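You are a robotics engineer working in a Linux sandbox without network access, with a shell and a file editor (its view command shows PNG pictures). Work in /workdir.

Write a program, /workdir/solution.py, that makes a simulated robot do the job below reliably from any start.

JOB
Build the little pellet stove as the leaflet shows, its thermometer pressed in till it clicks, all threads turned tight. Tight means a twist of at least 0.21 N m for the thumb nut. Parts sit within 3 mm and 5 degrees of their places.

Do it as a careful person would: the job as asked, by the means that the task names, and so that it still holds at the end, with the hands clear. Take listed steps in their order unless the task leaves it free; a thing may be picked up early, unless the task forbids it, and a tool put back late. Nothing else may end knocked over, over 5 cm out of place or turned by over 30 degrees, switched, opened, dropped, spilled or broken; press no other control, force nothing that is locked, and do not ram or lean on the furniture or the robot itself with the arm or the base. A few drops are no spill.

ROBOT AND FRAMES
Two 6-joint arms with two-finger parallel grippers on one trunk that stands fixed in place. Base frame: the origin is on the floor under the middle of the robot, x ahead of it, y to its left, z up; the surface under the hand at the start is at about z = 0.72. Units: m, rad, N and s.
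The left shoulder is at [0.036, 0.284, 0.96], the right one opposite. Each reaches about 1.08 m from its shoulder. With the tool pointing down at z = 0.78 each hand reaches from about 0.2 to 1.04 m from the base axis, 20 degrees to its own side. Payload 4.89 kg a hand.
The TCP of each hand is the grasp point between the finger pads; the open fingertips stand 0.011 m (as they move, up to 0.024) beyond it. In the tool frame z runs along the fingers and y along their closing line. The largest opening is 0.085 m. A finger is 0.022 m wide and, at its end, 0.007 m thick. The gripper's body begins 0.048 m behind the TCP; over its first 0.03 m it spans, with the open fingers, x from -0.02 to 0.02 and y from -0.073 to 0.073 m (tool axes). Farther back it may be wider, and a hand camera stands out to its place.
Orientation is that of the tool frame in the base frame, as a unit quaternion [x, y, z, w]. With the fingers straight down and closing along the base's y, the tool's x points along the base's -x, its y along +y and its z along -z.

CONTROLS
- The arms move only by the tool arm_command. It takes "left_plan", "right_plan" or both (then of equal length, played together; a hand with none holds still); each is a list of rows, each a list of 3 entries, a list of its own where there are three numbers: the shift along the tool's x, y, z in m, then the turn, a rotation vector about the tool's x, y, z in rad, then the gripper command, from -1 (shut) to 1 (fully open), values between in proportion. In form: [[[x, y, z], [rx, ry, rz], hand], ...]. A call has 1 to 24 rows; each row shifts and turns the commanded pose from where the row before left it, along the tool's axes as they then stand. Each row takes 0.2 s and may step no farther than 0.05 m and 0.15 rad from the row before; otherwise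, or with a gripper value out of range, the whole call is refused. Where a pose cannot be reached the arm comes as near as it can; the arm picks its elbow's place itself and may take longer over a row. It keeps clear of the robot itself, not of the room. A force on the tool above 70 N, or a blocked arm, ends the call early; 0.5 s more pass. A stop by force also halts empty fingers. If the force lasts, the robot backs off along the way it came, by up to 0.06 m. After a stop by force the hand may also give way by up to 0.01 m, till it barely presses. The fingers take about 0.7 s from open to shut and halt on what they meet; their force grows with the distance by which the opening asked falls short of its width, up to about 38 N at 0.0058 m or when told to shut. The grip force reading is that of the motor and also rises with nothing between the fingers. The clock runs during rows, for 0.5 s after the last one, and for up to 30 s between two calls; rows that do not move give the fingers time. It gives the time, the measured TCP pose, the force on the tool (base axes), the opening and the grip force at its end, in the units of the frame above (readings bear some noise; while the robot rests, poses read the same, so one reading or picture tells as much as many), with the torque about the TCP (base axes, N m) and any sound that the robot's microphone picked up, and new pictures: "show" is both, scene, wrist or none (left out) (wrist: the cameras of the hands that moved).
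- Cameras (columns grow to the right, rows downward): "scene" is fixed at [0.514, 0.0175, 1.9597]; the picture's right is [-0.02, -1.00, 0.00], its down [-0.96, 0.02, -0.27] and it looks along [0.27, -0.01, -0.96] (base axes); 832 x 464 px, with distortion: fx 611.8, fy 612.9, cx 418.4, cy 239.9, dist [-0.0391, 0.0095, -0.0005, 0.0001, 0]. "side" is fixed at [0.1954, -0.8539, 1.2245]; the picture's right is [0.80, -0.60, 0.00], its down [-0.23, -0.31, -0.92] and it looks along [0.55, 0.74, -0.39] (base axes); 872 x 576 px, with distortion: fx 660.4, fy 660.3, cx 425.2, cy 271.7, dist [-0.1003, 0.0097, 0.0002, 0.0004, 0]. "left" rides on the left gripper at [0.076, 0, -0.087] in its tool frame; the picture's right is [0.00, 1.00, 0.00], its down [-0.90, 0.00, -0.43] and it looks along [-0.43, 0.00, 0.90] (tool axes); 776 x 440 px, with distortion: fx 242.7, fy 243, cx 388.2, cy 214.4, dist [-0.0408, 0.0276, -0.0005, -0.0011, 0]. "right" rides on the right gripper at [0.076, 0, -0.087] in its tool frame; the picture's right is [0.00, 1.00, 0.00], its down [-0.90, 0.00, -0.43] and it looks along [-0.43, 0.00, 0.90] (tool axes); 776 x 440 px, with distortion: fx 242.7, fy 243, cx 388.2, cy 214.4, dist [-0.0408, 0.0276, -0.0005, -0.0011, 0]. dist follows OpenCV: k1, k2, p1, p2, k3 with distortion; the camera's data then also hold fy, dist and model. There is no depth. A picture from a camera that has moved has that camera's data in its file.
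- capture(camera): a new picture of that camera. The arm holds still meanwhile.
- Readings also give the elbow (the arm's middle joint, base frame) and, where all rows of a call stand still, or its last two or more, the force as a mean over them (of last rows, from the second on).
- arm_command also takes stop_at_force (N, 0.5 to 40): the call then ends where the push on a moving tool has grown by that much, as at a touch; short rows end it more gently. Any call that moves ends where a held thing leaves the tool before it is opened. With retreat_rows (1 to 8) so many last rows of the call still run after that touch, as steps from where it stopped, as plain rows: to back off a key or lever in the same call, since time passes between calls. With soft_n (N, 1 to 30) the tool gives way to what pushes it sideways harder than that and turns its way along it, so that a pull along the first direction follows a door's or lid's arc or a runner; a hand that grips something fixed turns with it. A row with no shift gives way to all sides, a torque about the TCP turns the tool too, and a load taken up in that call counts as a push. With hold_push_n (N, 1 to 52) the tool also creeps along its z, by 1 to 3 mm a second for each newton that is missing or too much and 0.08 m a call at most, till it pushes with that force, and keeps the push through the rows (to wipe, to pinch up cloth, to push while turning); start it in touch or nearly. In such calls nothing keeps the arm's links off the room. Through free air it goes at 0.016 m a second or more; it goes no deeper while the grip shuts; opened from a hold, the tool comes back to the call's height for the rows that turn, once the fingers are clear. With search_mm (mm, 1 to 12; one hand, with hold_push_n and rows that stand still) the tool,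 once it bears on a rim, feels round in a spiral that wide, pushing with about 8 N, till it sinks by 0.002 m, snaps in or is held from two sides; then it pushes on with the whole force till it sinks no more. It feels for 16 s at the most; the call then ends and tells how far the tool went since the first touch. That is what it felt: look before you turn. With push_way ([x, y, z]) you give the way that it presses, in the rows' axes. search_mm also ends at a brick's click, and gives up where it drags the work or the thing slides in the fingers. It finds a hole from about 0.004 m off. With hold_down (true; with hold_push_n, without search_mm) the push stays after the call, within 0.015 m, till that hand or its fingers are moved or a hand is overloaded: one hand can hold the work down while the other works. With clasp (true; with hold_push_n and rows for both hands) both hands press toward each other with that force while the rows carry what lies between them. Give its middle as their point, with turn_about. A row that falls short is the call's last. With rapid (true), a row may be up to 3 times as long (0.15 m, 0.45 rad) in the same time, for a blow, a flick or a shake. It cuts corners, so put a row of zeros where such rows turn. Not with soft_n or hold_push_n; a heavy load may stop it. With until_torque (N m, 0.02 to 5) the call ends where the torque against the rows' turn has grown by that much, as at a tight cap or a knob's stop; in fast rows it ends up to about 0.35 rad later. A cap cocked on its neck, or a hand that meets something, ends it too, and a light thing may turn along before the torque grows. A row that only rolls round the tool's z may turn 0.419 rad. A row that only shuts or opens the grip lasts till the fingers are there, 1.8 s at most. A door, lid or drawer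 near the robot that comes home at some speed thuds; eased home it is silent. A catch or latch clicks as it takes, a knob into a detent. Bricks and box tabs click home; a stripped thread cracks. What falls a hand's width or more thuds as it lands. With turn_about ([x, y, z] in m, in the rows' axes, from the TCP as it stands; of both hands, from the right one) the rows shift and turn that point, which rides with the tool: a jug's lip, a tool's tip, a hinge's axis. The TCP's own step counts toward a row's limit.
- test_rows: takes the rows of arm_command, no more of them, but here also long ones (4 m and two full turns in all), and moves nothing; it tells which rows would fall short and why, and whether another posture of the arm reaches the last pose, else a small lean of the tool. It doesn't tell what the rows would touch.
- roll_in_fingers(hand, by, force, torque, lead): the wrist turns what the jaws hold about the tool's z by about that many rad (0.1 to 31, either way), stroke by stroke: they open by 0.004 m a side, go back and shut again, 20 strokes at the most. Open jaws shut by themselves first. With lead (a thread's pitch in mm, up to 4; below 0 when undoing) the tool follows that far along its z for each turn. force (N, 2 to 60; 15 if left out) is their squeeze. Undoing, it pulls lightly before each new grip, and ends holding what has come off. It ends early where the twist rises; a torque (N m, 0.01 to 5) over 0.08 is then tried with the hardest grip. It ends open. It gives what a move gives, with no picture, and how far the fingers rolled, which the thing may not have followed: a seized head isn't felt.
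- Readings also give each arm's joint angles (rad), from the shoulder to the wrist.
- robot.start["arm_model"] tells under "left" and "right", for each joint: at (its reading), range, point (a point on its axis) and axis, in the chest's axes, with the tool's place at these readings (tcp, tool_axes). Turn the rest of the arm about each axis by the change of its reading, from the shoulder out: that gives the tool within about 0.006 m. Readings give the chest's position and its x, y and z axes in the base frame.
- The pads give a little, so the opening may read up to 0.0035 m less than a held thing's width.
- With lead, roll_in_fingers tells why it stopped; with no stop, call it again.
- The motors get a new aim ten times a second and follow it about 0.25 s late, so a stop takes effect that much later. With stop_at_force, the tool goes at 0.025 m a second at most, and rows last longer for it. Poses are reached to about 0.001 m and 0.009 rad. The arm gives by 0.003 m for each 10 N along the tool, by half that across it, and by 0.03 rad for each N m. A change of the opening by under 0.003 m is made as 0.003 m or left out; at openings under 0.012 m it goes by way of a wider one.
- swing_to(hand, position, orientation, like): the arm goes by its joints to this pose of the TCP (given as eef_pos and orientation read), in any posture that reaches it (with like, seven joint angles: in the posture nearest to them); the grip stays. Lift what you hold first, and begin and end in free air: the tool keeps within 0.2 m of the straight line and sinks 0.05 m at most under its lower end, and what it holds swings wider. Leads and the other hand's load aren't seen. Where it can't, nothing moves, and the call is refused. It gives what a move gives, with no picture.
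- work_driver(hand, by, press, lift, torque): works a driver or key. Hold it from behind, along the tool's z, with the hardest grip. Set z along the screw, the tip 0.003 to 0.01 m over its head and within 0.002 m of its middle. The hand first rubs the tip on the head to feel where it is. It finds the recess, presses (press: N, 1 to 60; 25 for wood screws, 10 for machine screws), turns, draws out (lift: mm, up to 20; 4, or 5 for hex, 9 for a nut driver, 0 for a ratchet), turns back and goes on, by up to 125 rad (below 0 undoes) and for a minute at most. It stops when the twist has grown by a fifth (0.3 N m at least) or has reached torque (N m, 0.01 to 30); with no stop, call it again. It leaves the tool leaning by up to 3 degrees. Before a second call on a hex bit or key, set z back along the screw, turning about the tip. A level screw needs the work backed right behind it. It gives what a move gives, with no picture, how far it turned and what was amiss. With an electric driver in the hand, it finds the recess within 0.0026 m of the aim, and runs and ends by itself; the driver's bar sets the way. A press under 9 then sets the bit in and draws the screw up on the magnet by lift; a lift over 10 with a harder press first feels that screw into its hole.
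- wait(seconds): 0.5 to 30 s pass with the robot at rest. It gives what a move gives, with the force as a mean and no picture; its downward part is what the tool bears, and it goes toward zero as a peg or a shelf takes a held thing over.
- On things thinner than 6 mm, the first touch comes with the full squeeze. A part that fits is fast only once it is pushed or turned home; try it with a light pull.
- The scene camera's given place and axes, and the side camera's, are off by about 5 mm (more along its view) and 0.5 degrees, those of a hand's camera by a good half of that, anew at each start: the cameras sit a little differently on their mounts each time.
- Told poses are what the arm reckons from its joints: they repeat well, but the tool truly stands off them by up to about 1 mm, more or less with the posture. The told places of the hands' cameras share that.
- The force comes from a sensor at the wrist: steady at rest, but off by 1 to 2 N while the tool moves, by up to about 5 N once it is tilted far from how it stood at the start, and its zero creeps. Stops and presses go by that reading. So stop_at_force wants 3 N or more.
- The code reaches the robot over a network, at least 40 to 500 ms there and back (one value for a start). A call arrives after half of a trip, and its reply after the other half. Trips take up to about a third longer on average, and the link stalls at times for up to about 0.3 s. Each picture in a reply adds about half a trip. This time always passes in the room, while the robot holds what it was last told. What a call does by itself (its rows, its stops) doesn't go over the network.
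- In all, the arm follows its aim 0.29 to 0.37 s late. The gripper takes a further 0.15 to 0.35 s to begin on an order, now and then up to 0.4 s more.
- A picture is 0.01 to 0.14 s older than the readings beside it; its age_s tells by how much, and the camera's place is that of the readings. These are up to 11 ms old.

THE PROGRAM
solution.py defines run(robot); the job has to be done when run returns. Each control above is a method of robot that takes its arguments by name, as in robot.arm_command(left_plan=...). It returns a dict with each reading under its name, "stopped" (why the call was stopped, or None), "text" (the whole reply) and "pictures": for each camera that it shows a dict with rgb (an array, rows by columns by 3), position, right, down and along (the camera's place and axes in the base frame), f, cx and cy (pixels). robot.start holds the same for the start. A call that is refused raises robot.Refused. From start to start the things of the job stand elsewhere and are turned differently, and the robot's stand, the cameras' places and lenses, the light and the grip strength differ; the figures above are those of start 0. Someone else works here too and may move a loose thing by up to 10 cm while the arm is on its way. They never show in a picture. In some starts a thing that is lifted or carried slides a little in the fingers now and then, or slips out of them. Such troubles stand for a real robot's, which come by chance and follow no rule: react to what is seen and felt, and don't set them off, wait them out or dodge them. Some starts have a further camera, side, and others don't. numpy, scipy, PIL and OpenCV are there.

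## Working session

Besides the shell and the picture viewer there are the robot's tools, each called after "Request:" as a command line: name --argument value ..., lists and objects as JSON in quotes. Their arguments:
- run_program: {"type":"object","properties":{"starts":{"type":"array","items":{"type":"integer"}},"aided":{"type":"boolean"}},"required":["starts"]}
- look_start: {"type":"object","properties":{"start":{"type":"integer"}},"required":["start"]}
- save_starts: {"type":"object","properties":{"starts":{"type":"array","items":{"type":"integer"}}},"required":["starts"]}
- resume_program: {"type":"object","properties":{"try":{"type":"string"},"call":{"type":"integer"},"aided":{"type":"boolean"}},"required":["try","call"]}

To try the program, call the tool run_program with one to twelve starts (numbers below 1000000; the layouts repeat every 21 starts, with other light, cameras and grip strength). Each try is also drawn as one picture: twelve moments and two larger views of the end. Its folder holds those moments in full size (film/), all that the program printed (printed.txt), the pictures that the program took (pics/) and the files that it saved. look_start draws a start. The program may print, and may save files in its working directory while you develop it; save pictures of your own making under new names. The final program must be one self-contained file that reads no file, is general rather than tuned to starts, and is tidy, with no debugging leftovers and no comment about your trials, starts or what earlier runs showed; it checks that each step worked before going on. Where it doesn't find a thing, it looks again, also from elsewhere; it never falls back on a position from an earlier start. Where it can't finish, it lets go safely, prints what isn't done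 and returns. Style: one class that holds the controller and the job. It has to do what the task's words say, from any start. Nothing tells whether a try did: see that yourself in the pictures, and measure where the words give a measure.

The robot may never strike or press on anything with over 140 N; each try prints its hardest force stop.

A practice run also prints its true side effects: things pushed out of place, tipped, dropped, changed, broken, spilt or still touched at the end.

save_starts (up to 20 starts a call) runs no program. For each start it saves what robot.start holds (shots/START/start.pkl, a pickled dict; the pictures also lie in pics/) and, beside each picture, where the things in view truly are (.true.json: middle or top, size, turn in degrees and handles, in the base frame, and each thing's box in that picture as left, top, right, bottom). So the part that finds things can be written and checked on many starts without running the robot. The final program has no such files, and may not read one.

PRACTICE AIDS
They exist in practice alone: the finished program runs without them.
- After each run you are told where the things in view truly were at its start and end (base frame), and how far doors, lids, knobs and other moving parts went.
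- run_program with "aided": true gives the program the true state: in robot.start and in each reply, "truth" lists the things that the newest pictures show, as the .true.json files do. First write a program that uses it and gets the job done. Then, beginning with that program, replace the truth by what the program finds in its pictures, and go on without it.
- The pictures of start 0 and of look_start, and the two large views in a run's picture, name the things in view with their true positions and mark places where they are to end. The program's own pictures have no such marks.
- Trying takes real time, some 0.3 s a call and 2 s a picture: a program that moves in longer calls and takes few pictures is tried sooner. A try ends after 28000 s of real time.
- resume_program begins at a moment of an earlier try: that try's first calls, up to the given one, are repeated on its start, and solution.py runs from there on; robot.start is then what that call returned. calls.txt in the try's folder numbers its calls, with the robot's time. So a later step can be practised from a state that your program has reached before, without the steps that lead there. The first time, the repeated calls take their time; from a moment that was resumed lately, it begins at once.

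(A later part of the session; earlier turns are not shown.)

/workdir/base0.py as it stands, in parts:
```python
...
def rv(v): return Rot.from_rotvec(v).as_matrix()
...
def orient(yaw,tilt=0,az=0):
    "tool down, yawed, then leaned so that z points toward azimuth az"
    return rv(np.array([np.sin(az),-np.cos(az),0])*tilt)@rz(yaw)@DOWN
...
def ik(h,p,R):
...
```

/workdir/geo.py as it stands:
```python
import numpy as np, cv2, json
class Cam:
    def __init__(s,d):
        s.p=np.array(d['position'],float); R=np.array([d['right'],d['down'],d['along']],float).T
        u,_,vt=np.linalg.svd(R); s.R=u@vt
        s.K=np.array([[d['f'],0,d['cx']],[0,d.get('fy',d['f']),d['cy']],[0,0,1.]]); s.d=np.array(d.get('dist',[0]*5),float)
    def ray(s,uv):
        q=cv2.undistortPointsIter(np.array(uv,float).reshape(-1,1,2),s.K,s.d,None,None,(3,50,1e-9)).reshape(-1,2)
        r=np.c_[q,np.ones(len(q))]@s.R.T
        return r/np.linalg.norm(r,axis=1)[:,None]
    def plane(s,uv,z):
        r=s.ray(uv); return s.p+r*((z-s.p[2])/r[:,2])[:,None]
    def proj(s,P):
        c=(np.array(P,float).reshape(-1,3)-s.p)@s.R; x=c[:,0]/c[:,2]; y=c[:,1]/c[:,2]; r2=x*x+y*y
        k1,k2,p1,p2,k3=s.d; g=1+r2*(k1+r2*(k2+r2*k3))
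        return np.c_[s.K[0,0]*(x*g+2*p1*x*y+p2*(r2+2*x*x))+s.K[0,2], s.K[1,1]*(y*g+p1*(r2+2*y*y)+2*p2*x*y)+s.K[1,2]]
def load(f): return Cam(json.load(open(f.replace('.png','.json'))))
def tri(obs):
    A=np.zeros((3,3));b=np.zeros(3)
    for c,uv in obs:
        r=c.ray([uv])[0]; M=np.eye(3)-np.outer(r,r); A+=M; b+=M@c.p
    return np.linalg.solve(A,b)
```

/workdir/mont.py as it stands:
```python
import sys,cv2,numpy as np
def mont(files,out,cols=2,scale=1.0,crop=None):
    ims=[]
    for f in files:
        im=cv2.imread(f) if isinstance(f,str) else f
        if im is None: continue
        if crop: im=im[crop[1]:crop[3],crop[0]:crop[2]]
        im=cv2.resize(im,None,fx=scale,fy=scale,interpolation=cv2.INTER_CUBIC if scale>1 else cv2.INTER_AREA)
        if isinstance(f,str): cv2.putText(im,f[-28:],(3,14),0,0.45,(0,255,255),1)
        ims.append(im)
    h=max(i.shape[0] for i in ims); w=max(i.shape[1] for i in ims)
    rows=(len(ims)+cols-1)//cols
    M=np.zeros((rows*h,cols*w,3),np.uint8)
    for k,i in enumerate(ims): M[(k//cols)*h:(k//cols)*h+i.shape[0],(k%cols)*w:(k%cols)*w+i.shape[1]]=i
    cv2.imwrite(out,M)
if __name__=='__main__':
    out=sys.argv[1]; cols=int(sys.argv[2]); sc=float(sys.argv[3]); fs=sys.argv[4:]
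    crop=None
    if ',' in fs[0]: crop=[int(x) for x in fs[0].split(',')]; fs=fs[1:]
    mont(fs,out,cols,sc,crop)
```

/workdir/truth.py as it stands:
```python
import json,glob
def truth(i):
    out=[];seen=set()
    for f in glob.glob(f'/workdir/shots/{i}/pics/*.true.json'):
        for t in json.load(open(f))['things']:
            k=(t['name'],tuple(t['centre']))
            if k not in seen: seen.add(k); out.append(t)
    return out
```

View /workdir/tmp/a.png

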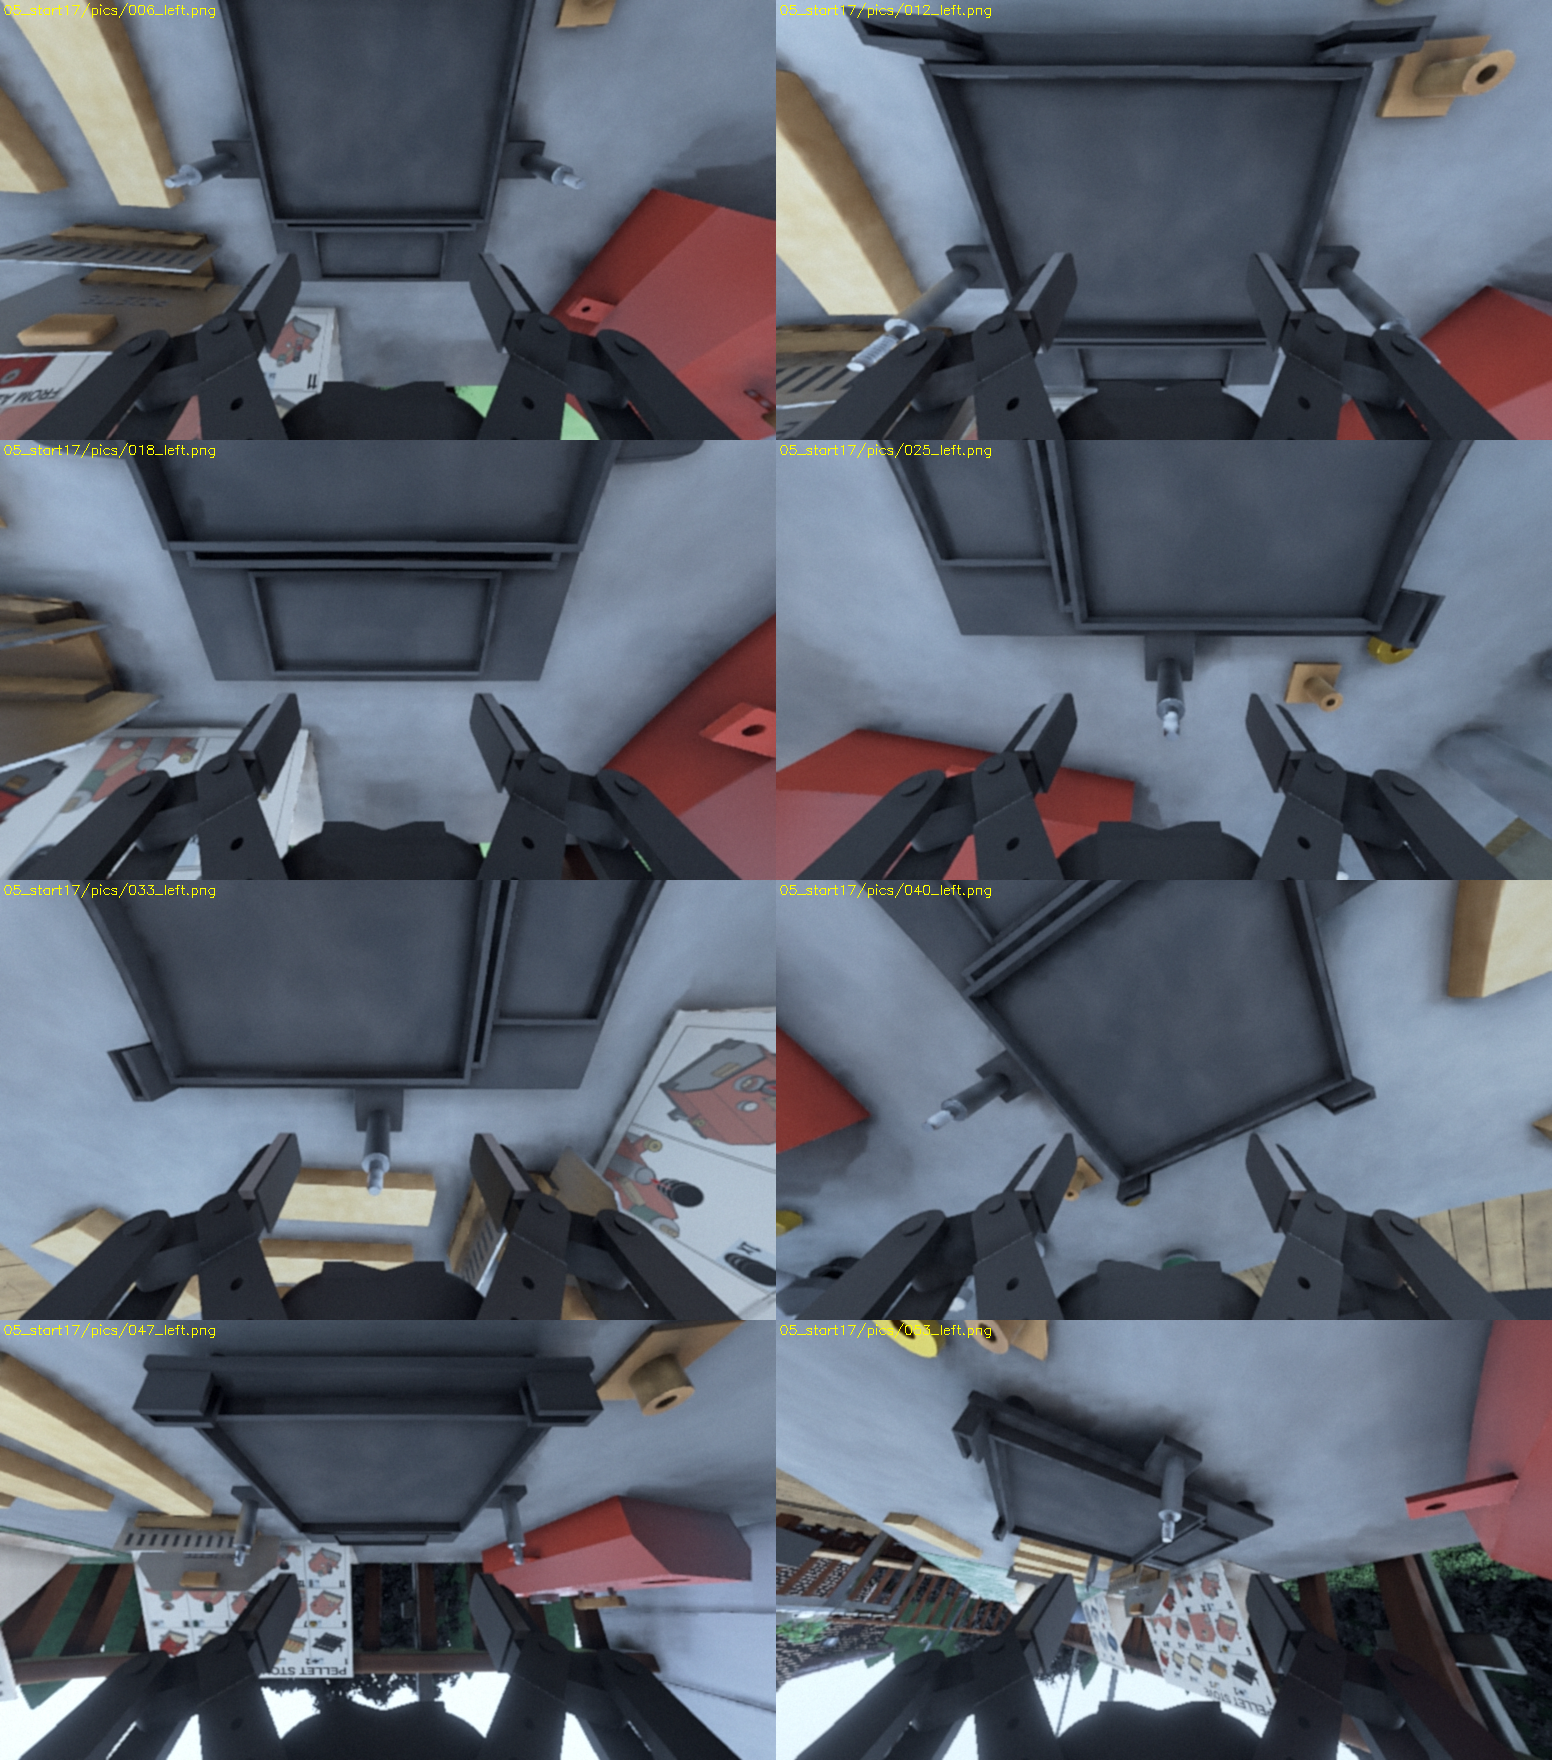

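```bash
cd /workdir; P=runs/005_start17/pics; python3 mont.py tmp/a.png 2 1 $P/{059,063,068,073}_left.png $P/{188,192}_scene.png; python3 mont.py tmp/b.png 4 2 288,40,488,240 $P/{078,084,090,096,102,108,114,119,125,131,137,142}_left.png
```

```text
(no output)
```

View /workdir/tmp/a.png

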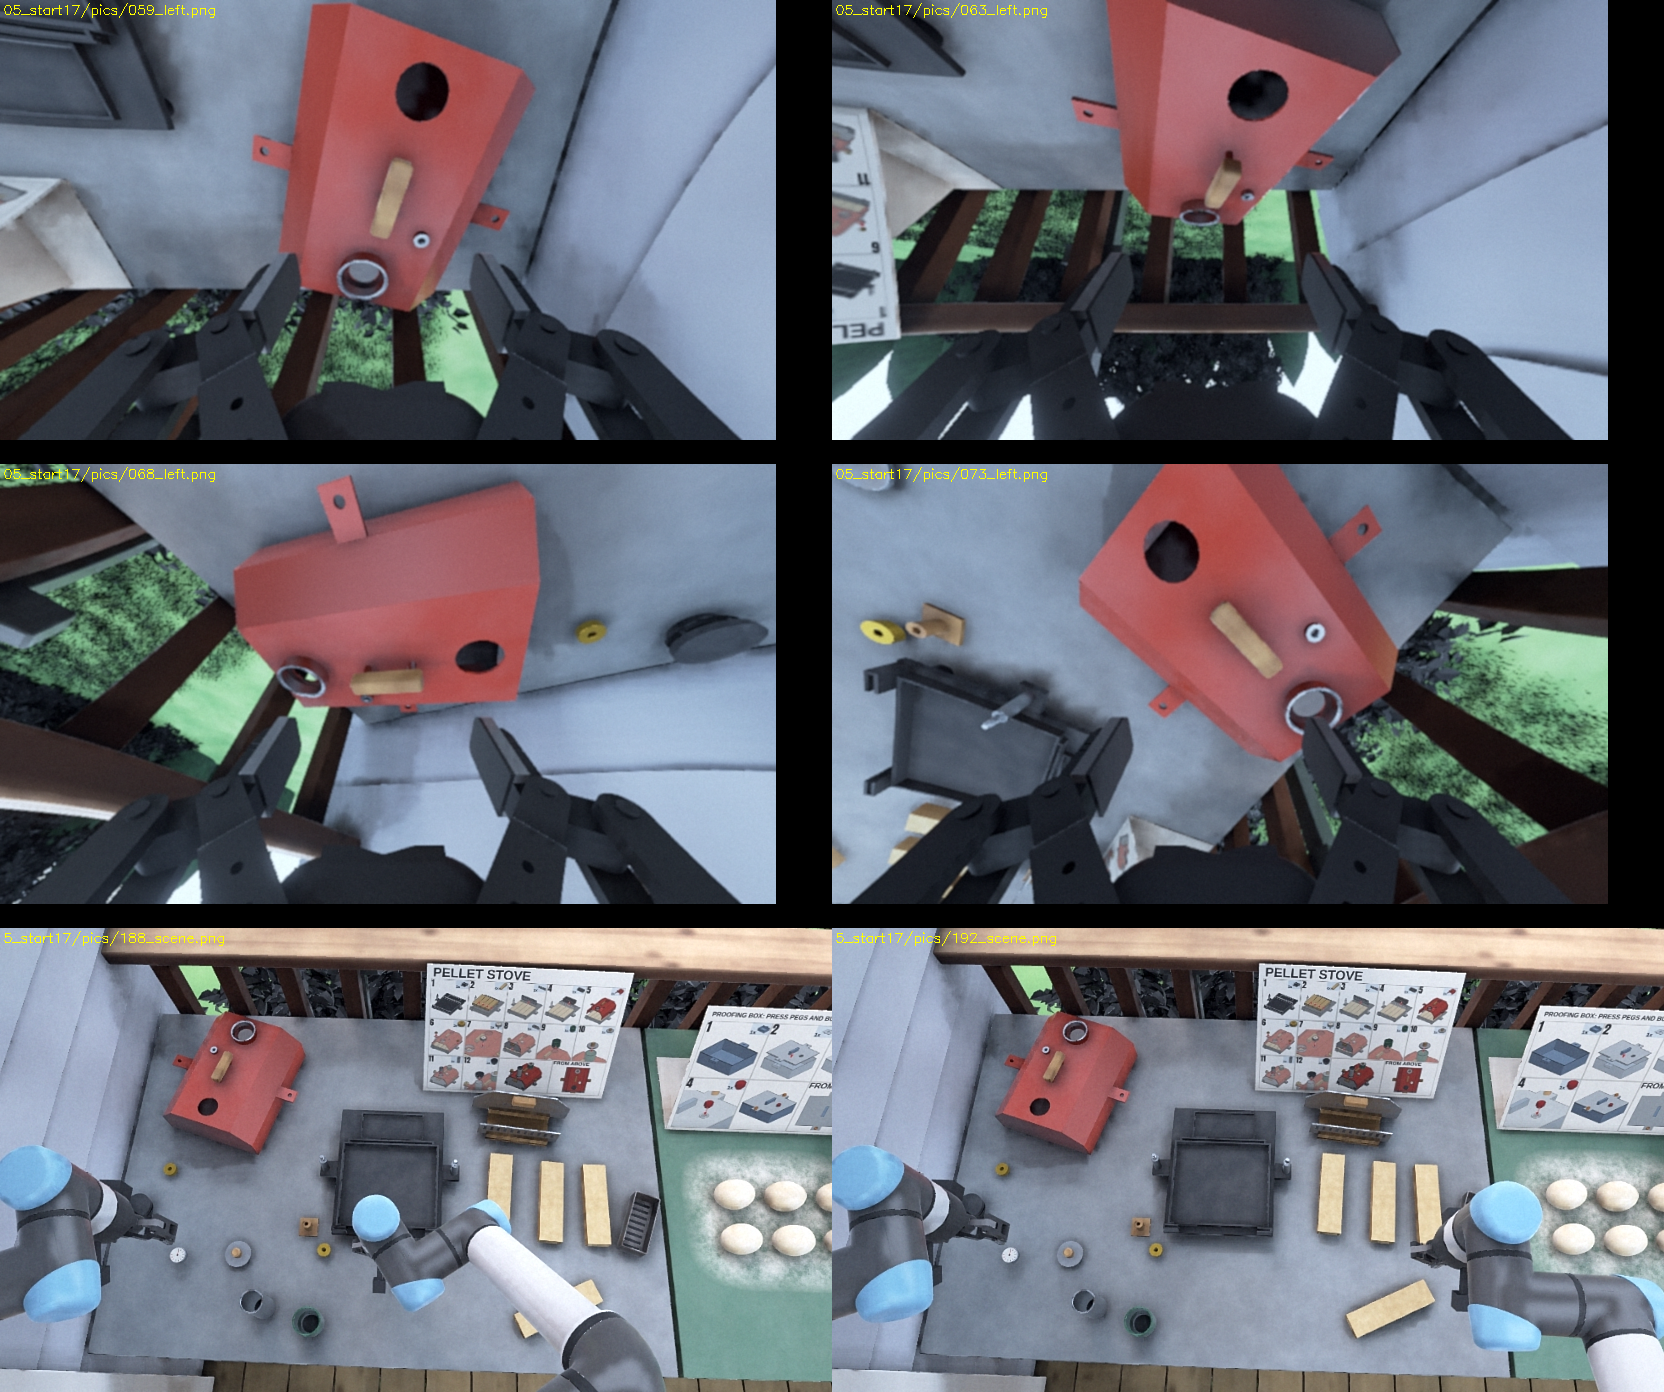

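View /workdir/tmp/b.png

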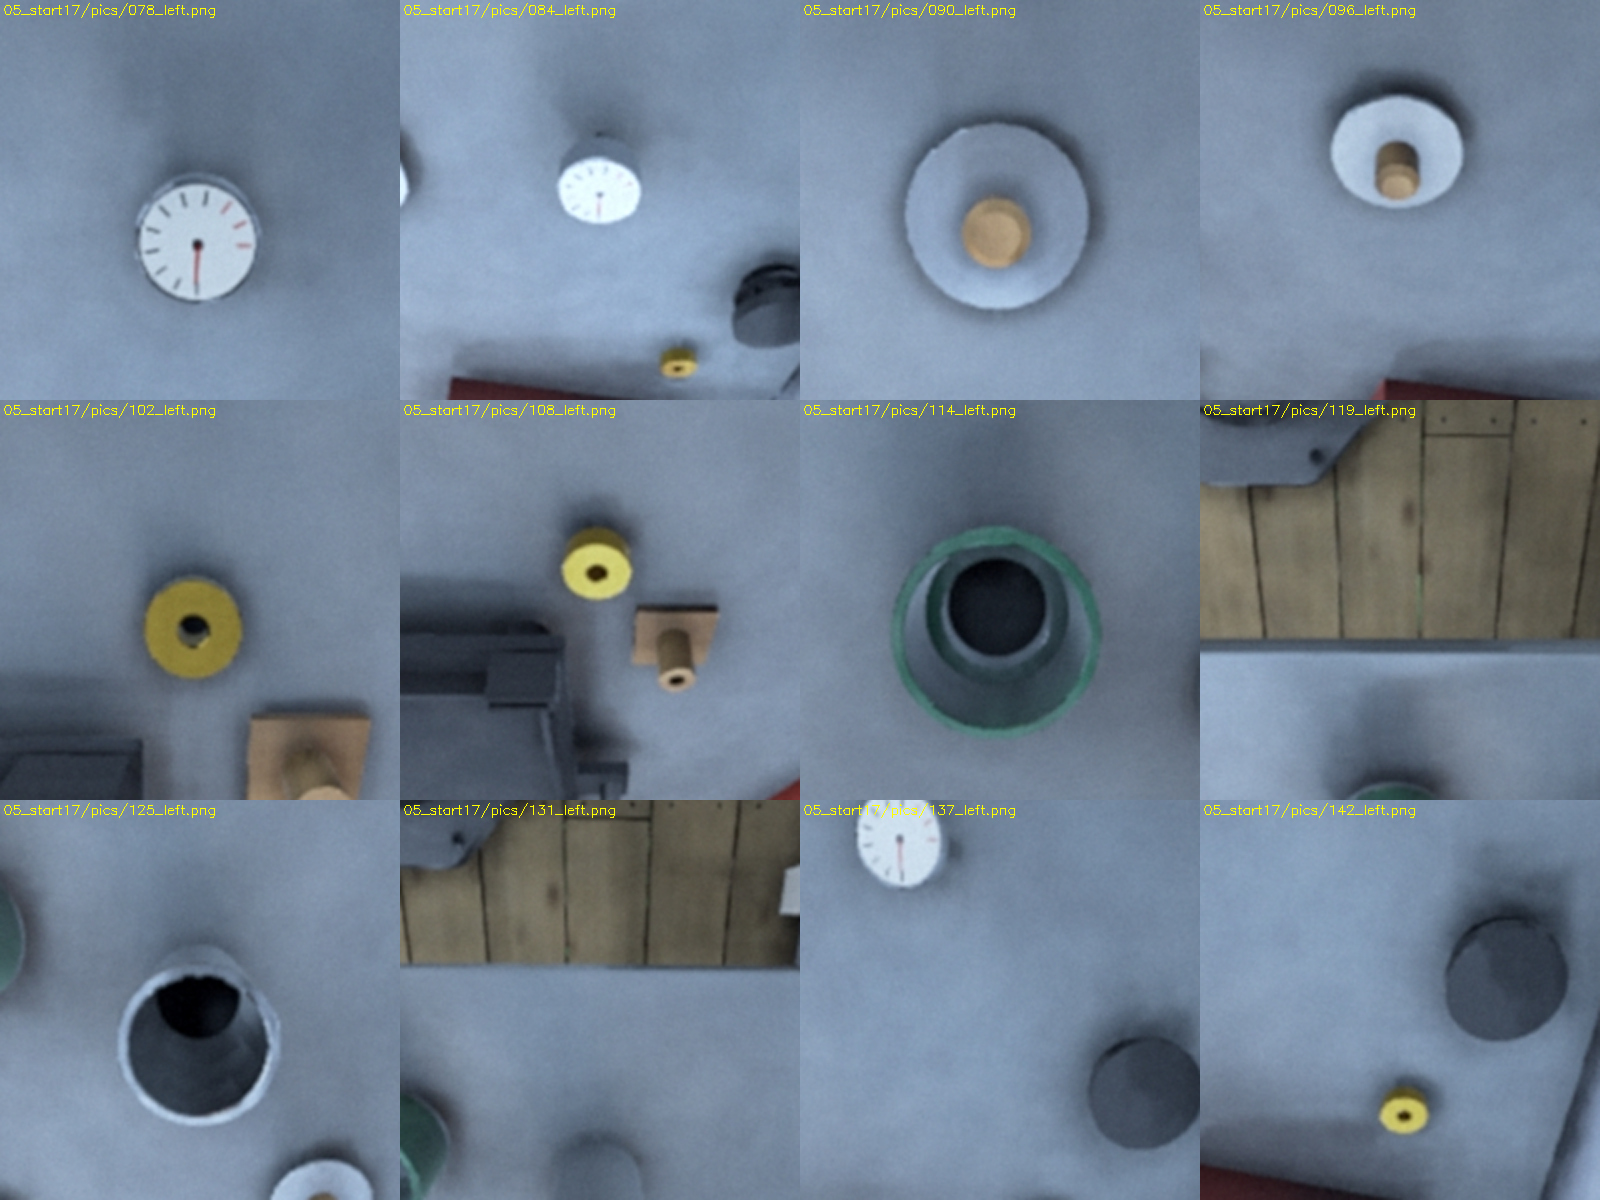

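```bash
cd /workdir; P=runs/005_start17/pics; python3 -c "
import cv2,numpy as np
a=cv2.imread('$P/188_scene.png',0).astype('f4');b=cv2.imread('$P/192_scene.png',0).astype('f4')
for n,(x0,y0,x1,y1) in dict(base=(310,170,470,255),hood=(160,80,310,230),leaf=(420,30,620,160)).items(): print(n,cv2.phaseCorrelate(a[y0:y1,x0:x1],b[y0:y1,x0:x1],cv2.createHanningWindow((x1-x0,y1-y0),cv2.CV_32F)))
"; python3 mont.py tmp/a.png 3 1.1 150,0,630,320 $P/{148,154,159,163,170,176,182}_right.png
```

```text
base ((0.06918979610610165, -1.6500196193216894), 0.6403305531872643)
hood ((-0.02364297822482797, 0.004569920332357924), 0.9502372868008083)
leaf ((0.026577302788126644, 0.5145193539988355), 1.0012485171424017)
```

View /workdir/tmp/a.png

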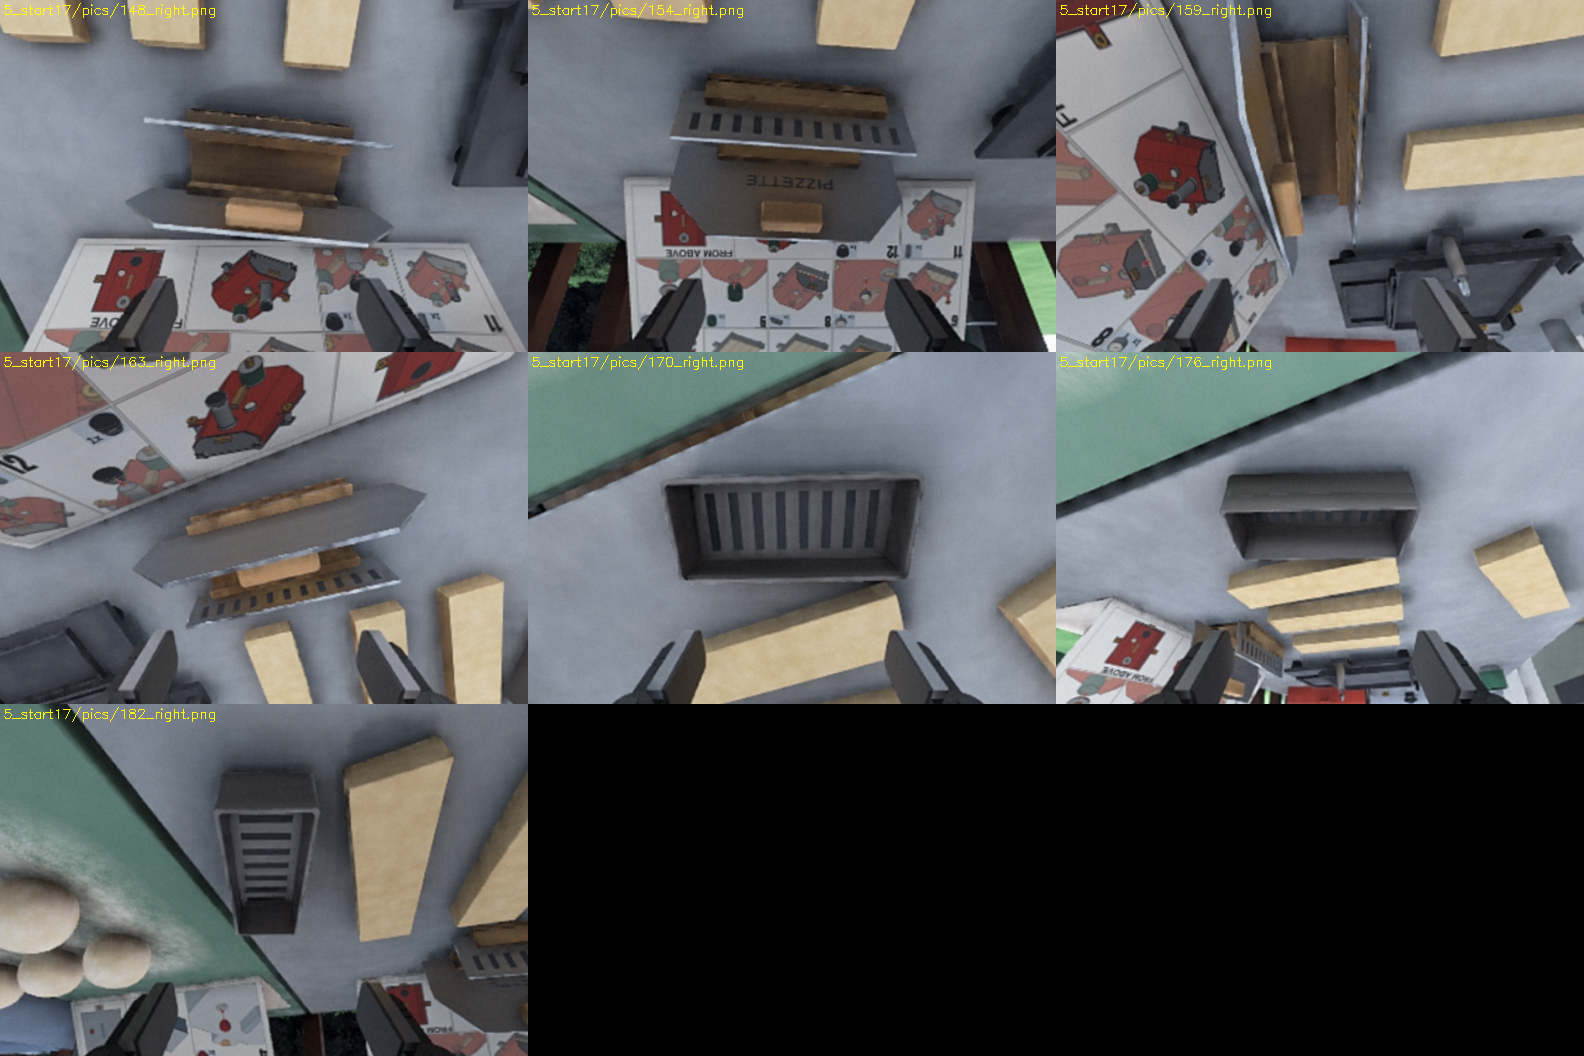

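```bash
cd /workdir; cat > tmp/reach.py <<'E'
import sys; sys.path.insert(0,'/workdir')
from base0 import *
from truth import truth
def ok(h,p,R):
    q=ik(h,p,R); return q is not None and q[3]>.15
for i in range(21):
    T={t['name']:t for t in truth(i)}
    g=T['flame guard']; a=np.radians(g['yaw']); u=np.array([np.cos(a),np.sin(a),0]); n=np.array([-u[1],u[0],0]); c=np.array(g['centre']); c[2]=.77
    res=[]
    for h,offs,sides in (('right',[0],[0]),('right',[0],range(-45,46,5)),('right',[-.07,0,.07],range(-45,46,5)),('left',[-.07,0,.07],range(-45,46,5))):
      best=None
      for t in range(0,50):
        for o in offs:
          for s in sides:
            R=rv(-u*0)@rv(np.cross(n,[0,0,1])*np.radians(t))@rv(n*np.radians(s))@orient(a)
            if best is None and ok(h,c+u*o,R): best=(t,o,s)
      res.append(best)
    def tilt(name,z,h):
        p=np.array(T[name]['centre']); p[2]=z; az=np.arctan2(p[1]-(.42 if h=='left' else -.42),p[0]-.06)+(.13 if h=='left' else -.13)
        for t in range(0,80):
            if ok(h,p,orient(az,np.radians(t),az)): return t
    print(i,'guard',res,'front',tilt('stove front',.81,'right'),'hood',tilt('stove hood',.845,'left'),'grate',tilt('fire grate',.75,'right'),[ (k[:5],tilt(k,.76,'left')) for k in('chimney pipe','pellet hopper','rain cowl','stove thermometer') if tilt(k,.76,'left')!=0], T.get('thermometer block',{}).get('centre'))
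E
python3 tmp/reach.py
```

```text
0 guard [(0, 0, 0), (0, 0, -10), (0, -0.07, 5), None] front 10 hood 12 grate 0 [] [0.757, 0.2, 0.736]
1 guard [(10, 0, 0), (0, 0, 40), (0, 0, 40), None] front 24 hood 45 grate 0 [] [0.807, 0.3, 0.736]
2 guard [(0, 0, 0), (0, 0, -35), (0, -0.07, -15), (48, -0.07, -25)] front 0 hood 14 grate 0 [] [0.707, 0.25, 0.736]
3 guard [(0, 0, 0), (0, 0, -10), (0, -0.07, 5), None] front 7 hood 28 grate 0 [] [0.757, 0.2, 0.736]
4 guard [(0, 0, 0), (0, 0, 0), (0, -0.07, 15), None] front 10 hood 0 grate 0 [] [0.757, 0.2, 0.736]
5 guard [(0, 0, 0), (0, 0, -30), (0, -0.07, -10), (23, -0.07, -45)] front 7 hood 0 grate 0 [] [0.707, 0.3, 0.736]
6 guard [(0, 0, 0), (0, 0, -45), (0, -0.07, -45), None] front 8 hood 20 grate 0 [] [0.757, 0.2, 0.736]
7 guard [(0, 0, 0), (0, 0, -25), (0, -0.07, -10), None] front 0 hood 12 grate 0 [] [0.707, 0.15, 0.736]
8 guard [(9, 0, 0), (5, 0, 30), (5, 0, 30), None] front 24 hood 11 grate 0 [] [0.807, 0.3, 0.736]
9 guard [(0, 0, 0), (0, 0, -45), (0, -0.07, -45), (22, -0.07, -45)] front 1 hood 0 grate 0 [] [0.707, 0.2, 0.736]
10 guard [(3, 0, 0), (0, 0, 5), (0, -0.07, 25), None] front 15 hood 17 grate 0 [] [0.757, 0.2, 0.736]
11 guard [(4, 0, 0), (0, 0, 15), (0, -0.07, 35), None] front 17 hood 23 grate 0 [] [0.757, 0.25, 0.736]
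12 guard [(0, 0, 0), (0, 0, -45), (0, -0.07, -45), None] front 0 hood None grate 0 [('chimn', None), ('rain ', 4)] None
13 guard [(0, 0, 0), (0, 0, -45), (0, -0.07, -45), None] front 10 hood 4 grate 0 [] [0.757, 0.25, 0.736]
14 guard [(0, 0, 0), (0, 0, -20), (0, -0.07, -5), None] front 9 hood 0 grate 0 [('pelle', 25)] [0.757, 0.25, 0.736]
15 guard [(16, 0, 0), (15, 0, -15), (14, -0.07, -5), None] front 33 hood 54 grate 0 [] None
16 guard [(5, 0, 0), (1, 0, 30), (1, 0, 30), None] front 19 hood 0 grate 0 [] [0.757, 0.25, 0.736]
17 guard [(0, 0, 0), (0, 0, -45), (0, -0.07, -40), (0, -0.07, -45)] front 0 hood 0 grate 0 [] None
18 guard [(0, 0, 0), (0, 0, -45), (0, -0.07, -45), (0, -0.07, -45)] front 0 hood 0 grate 0 [] [0.707, 0.25, 0.736]
19 guard [(3, 0, 0), (2, 0, 10), (2, -0.07, 25), None] front 17 hood 18 grate 0 [] [0.757, 0.3, 0.736]
20 guard [(3, 0, 0), (0, 0, 25), (0, -0.07, 40), (35, -0.07, -40)] front 16 hood 14 grate 0 [] [0.757, 0.3, 0.736]
```

```bash
cd /workdir; cat > zoom.py <<'E'
import sys,cv2,numpy as np
def zoom(f,box,s,gain=1.0,grid=True):
    im=cv2.imread(f) if isinstance(f,str) else f
    x0,y0,x1,y1=box
    c=im[y0:y1,x0:x1].astype('f4')
    if gain!=1: c=255*(c/255*gain).clip(0,1)**.9
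    c=cv2.resize(c,None,fx=s,fy=s,interpolation=cv2.INTER_CUBIC).clip(0,255).astype('u1')
    if grid:
        for x in range((x0+19)//20*20,x1,20):
            X=int((x-x0+.5)*s); cv2.line(c,(X,0),(X,8),(0,255,255)); cv2.putText(c,str(x),(X-10,20),0,.35,(0,255,255))
        for y in range((y0+19)//20*20,y1,20):
            Y=int((y-y0+.5)*s); cv2.line(c,(0,Y),(8,Y),(0,255,255)); cv2.putText(c,str(y),(9,Y+4),0,.35,(0,255,255))
    return c
E
python3 -c "
from zoom import *; from mont import mont
P='runs/005_start17/pics/'
mont([zoom(P+'012_left.png',(70,0,270,100),4,1.8),zoom(P+'047_left.png',(120,20,320,120),4,1.8),zoom(P+'018_left.png',(150,85,350,185),4,1.8),zoom(P+'025_left.png',(500,120,700,220),4,1.8),zoom(P+'053_left.png',(160,60,360,160),4,1.8),zoom(P+'053_left.png',(310,110,510,230),4,1.8),zoom(P+'012_left.png',(50,235,250,385),4,1.3),zoom(P+'033_left.png',(300,170,500,320),4,1.5)],'tmp/a.png',2)
"
```

```text
(no output)
```

View /workdir/tmp/a.png

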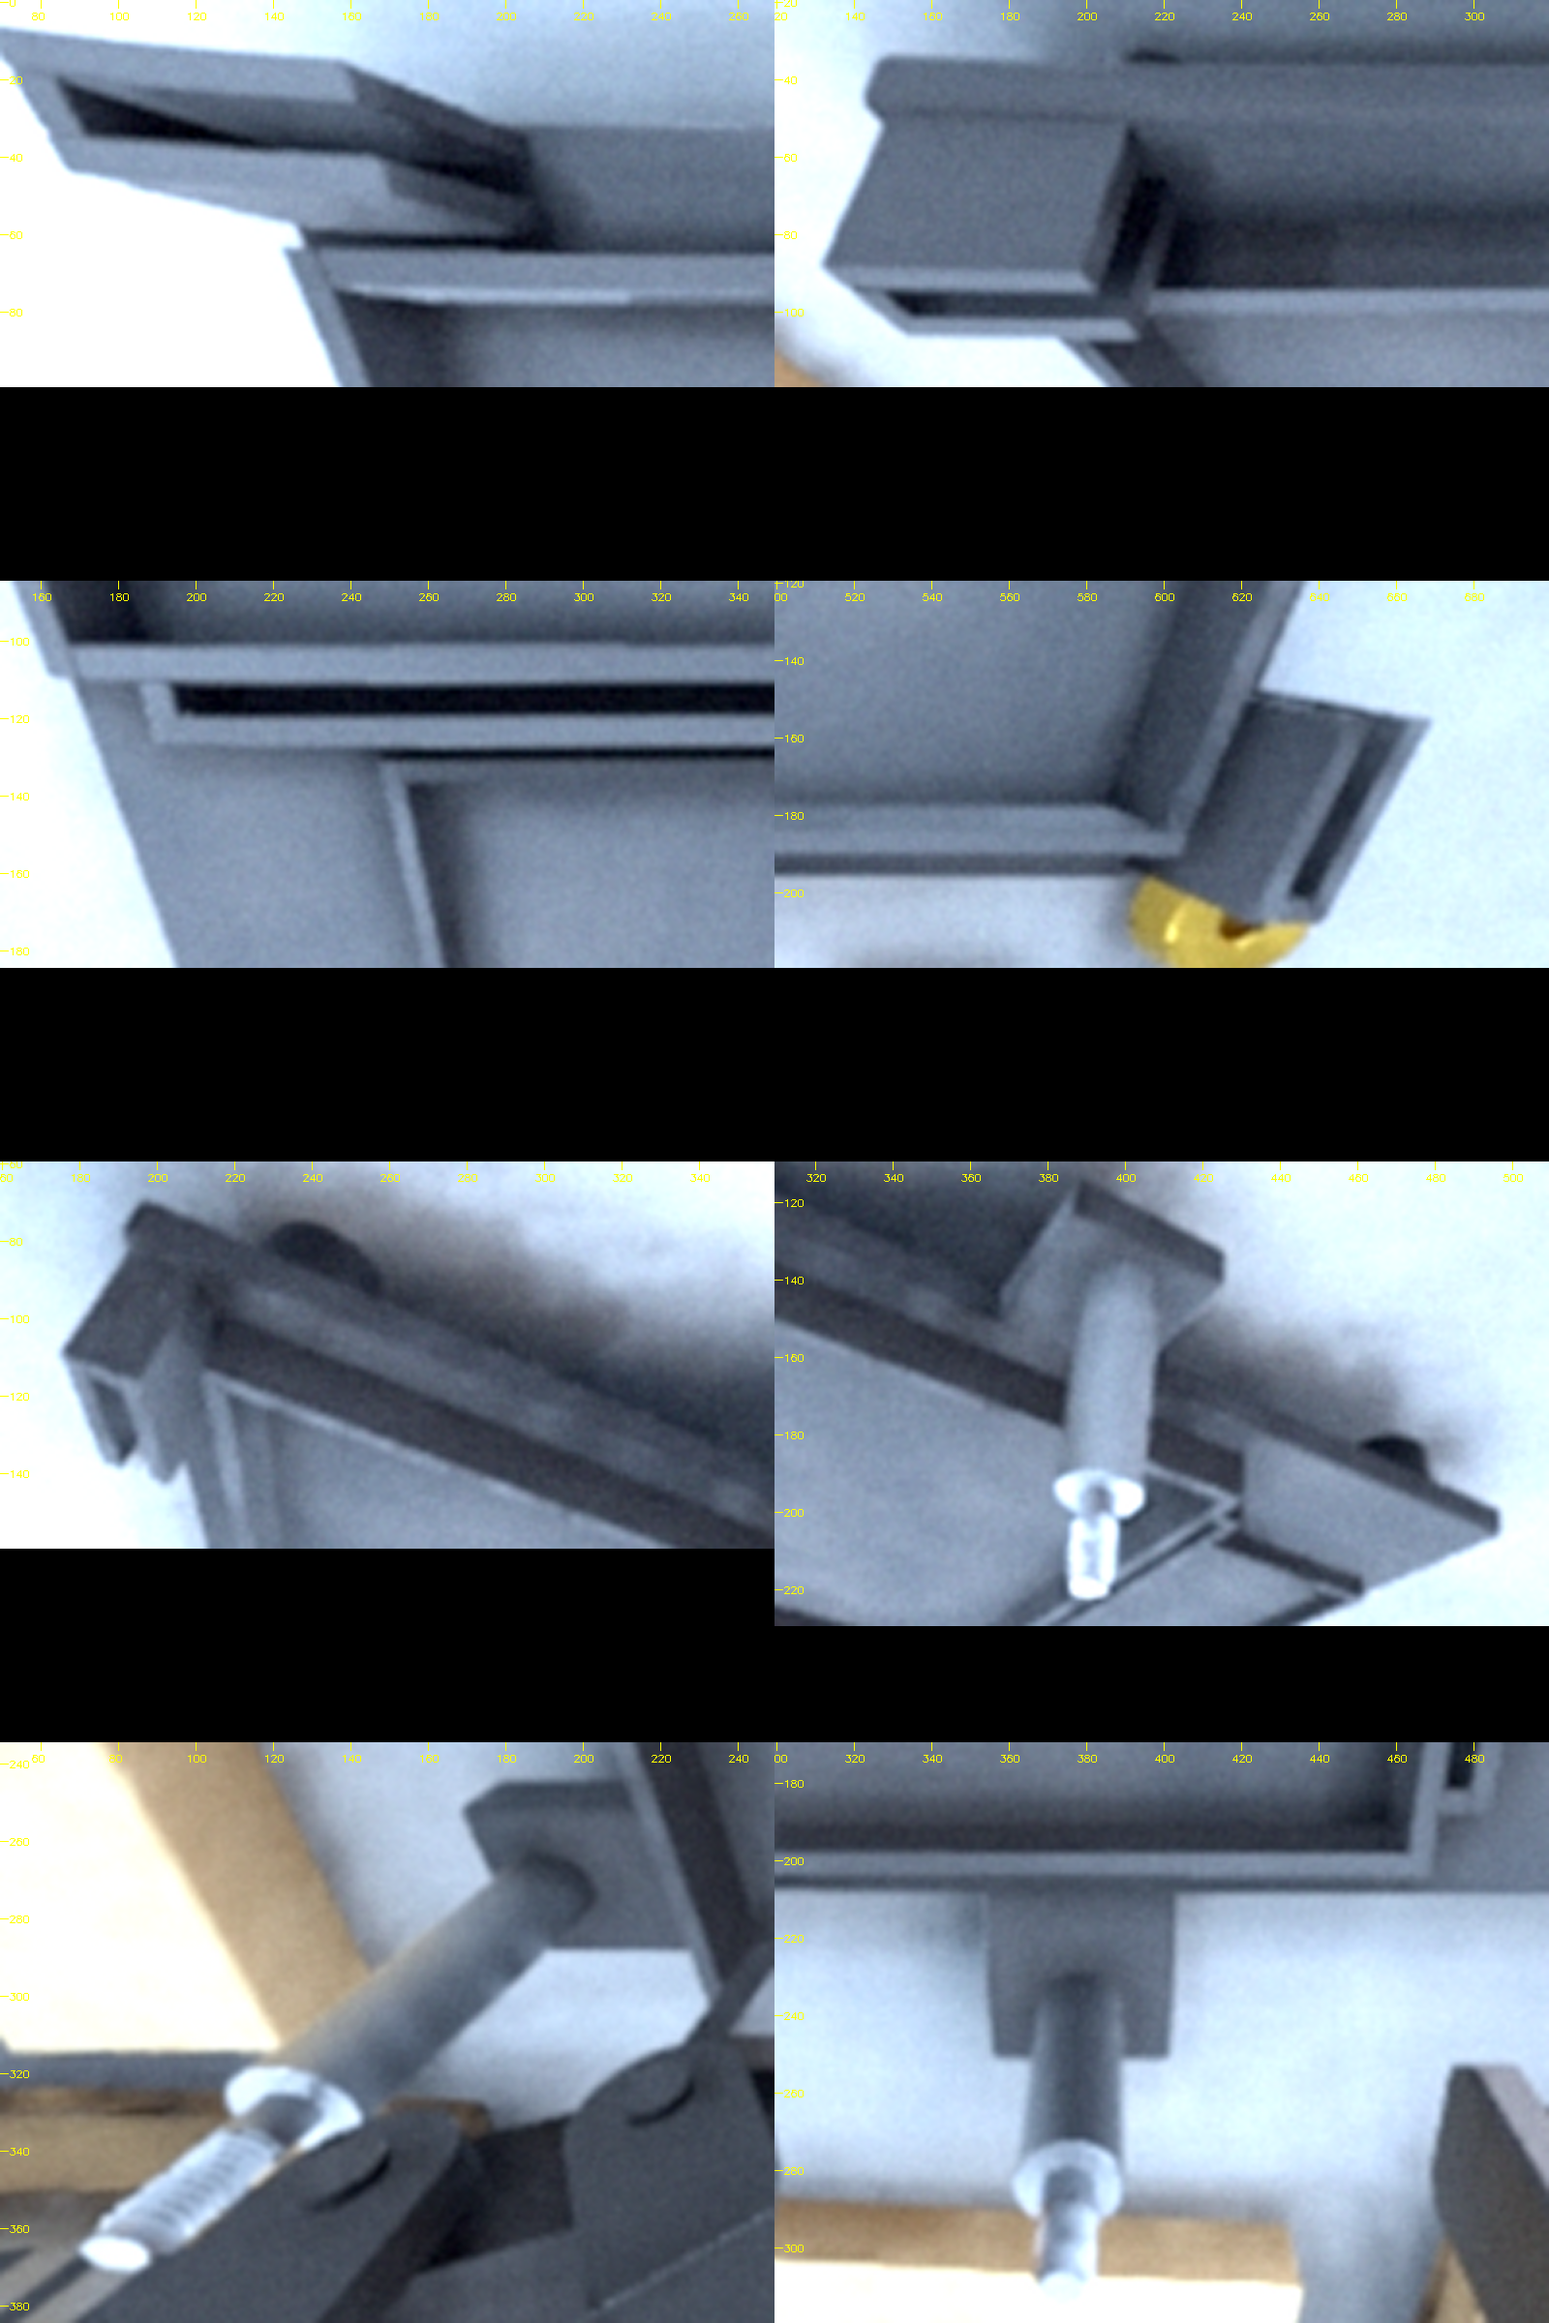

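```bash
cd /workdir; cat > tmp/tri1.py <<'E'
import sys; sys.path.insert(0,'/workdir')
from geo import *
P='runs/005_start17/pics/'
C={k:load(P+f'{k:03d}_left.png') for k in (6,12,18,25,33,40,47,53,59,63,68,73)}
O=dict(studR=[(12,(80,367)),(33,(373,309)),(6,(171,184))],postR=[(12,(125,329)),(33,(375,284))],studL=[(25,(396,293)),(53,(391,220)),(6,(580,183))],postL=[(25,(394,270)),(53,(393,196))],
pockR_of=[(12,(65,7)),(47,(132,88))],pockR_if=[(12,(157,15)),(47,(198,89))],pockR_ob=[(12,(87,43)),(47,(153,106))],pockL_of=[(25,(641,208)),(53,(176,109))],
frameBR=[(18,(162,109)),(33,(468,204))],frameFL=[(25,(605,190)),(53,(212,113))],slotBR=[(18,(195,119)),(33,(478,182))],plateBR=[(18,(215,240)),(33,(580,208))],plateBL=[(18,(541,240)),(53,(496,206)),(25,(186,194))],
gratBR=[(18,(271,234)),(33,(600,143))],ear=[(12,(171,252)),(33,(356,251))],
hole=[(59,(422,92)),(63,(426,96)),(68,(480,193)),(73,(339,88))],collar=[(59,(362,279)),(63,(367,218)),(68,(301,215)),(73,(481,247))],bush=[(59,(421,240)),(63,(415,196)),(73,(483,169))],
earA=[(59,(264,151)),(63,(257,113)),(68,(339,38)),(73,(330,242))],earB=[(59,(496,218)),(63,(487,161)),(73,(531,65))],
hand1=[(59,(402,159)),(68,(423,218)),(73,(387,145))],hand2=[(59,(379,237)),(68,(352,222)),(73,(442,209))],
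topc=[(59,(350,3)),(68,(540,116))],topc2=[(59,(516,64)),(63,(567,50)),(68,(517,235))],sh=[(59,(312,5)),(68,(532,33)),(73,(247,115))],sh2=[(68,(234,107)),(73,(415,294)),(59,(280,251))])
for n,o in O.items():
    X=tri([(C[k],uv) for k,uv in o]); print(n,X.round(4),[round(float(np.linalg.norm(C[k].proj(X)[0]-uv)),1) for k,uv in o])
for k,z,pts in((18,.759,[(162,109),(167,101),(193,111),(195,119),(190,126)]),(18,.749,[(248,131),(255,137),(271,234),(276,229)]),(12,.759,[(143,63),(155,73)]),(12,.775,[(65,7),(157,15),(84,20),(91,35),(161,25),(166,39),(87,43)]),(47,.74,[(143,45)])):
    print(C[k].plane(pts,z).round(4).tolist())
E
python3 tmp/tri1.py
```

```text
studR [ 0.734  -0.0595  0.8192] [4.6, 3.1, 1.0]
postR [ 0.7336 -0.06    0.7999] [3.2, 2.0]
studL [0.7356 0.2188 0.8166] [3.1, 0.9, 1.5]
postL [0.7361 0.219  0.7979] [3.1, 2.3]
pockR_of [ 0.5881 -0.0352  0.7747] [2.6, 1.2]
pockR_if [ 0.5877 -0.0044  0.7749] [1.4, 0.8]
pockR_ob [ 0.5981 -0.0347  0.7753] [0.7, 0.3]
pockL_of [0.5875 0.1928 0.7742] [1.5, 1.1]
frameBR [ 0.7913 -0.0238  0.7682] [1.5, 1.2]
frameFL [0.6019 0.1856 0.762 ] [1.1, 0.8]
slotBR [ 0.7956 -0.0099  0.7678] [1.8, 1.5]
plateBR [ 0.8727 -0.0312  0.7569] [0.8, 0.9]
plateBL [0.8781 0.1937 0.7498] [2.0, 1.8, 4.1]
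gratBR [0.8628 0.0129 0.7654] [1.3, 1.5]
ear [ 0.7165 -0.0707  0.7502] [0.8, 0.5]
hole [0.8404 0.4764 0.8182] [1.2, 0.7, 1.8, 2.4]
collar [1.0255 0.4189 0.8328] [0.6, 1.3, 1.5, 2.6]
bush [0.9788 0.4823 0.8251] [0.5, 0.7, 1.6]
earA [0.8966 0.3122 0.7749] [1.1, 1.3, 2.7, 1.4]
earB [0.9801 0.5827 0.7707] [0.2, 0.9, 1.1]
hand1 [0.8921 0.4603 0.8455] [3.3, 1.6, 2.4]
hand2 [0.9618 0.4387 0.8465] [0.9, 1.1, 2.2]
topc [0.7828 0.4194 0.8189] [1.1, 1.0]
topc2 [0.818  0.5606 0.81  ] [9.3, 15.7, 6.4]
sh [0.7641 0.3888 0.7599] [13.3, 10.7, 17.4]
sh2 [1.027  0.3028 0.7822] [1.8, 2.6, 4.0]
[[0.7921, -0.0324, 0.759], [0.7883, -0.0283, 0.759], [0.7929, -0.0169, 0.759], [0.7968, -0.0172, 0.759], [0.8003, -0.0211, 0.759]]
[[0.804, 0.004, 0.749], [0.8074, 0.0073, 0.749], [0.8731, 0.0032, 0.749], [0.8691, 0.0075, 0.749]]
[[0.6017, -0.0314, 0.759], [0.6055, -0.0278, 0.759]]
[[0.588, -0.0355, 0.775], [0.5876, -0.0047, 0.775], [0.5911, -0.0317, 0.775], [0.5954, -0.0322, 0.775], [0.5906, -0.0047, 0.775], [0.595, -0.0048, 0.775], [0.598, -0.0352, 0.775]]
[[0.5923, -0.0445, 0.74]]
```

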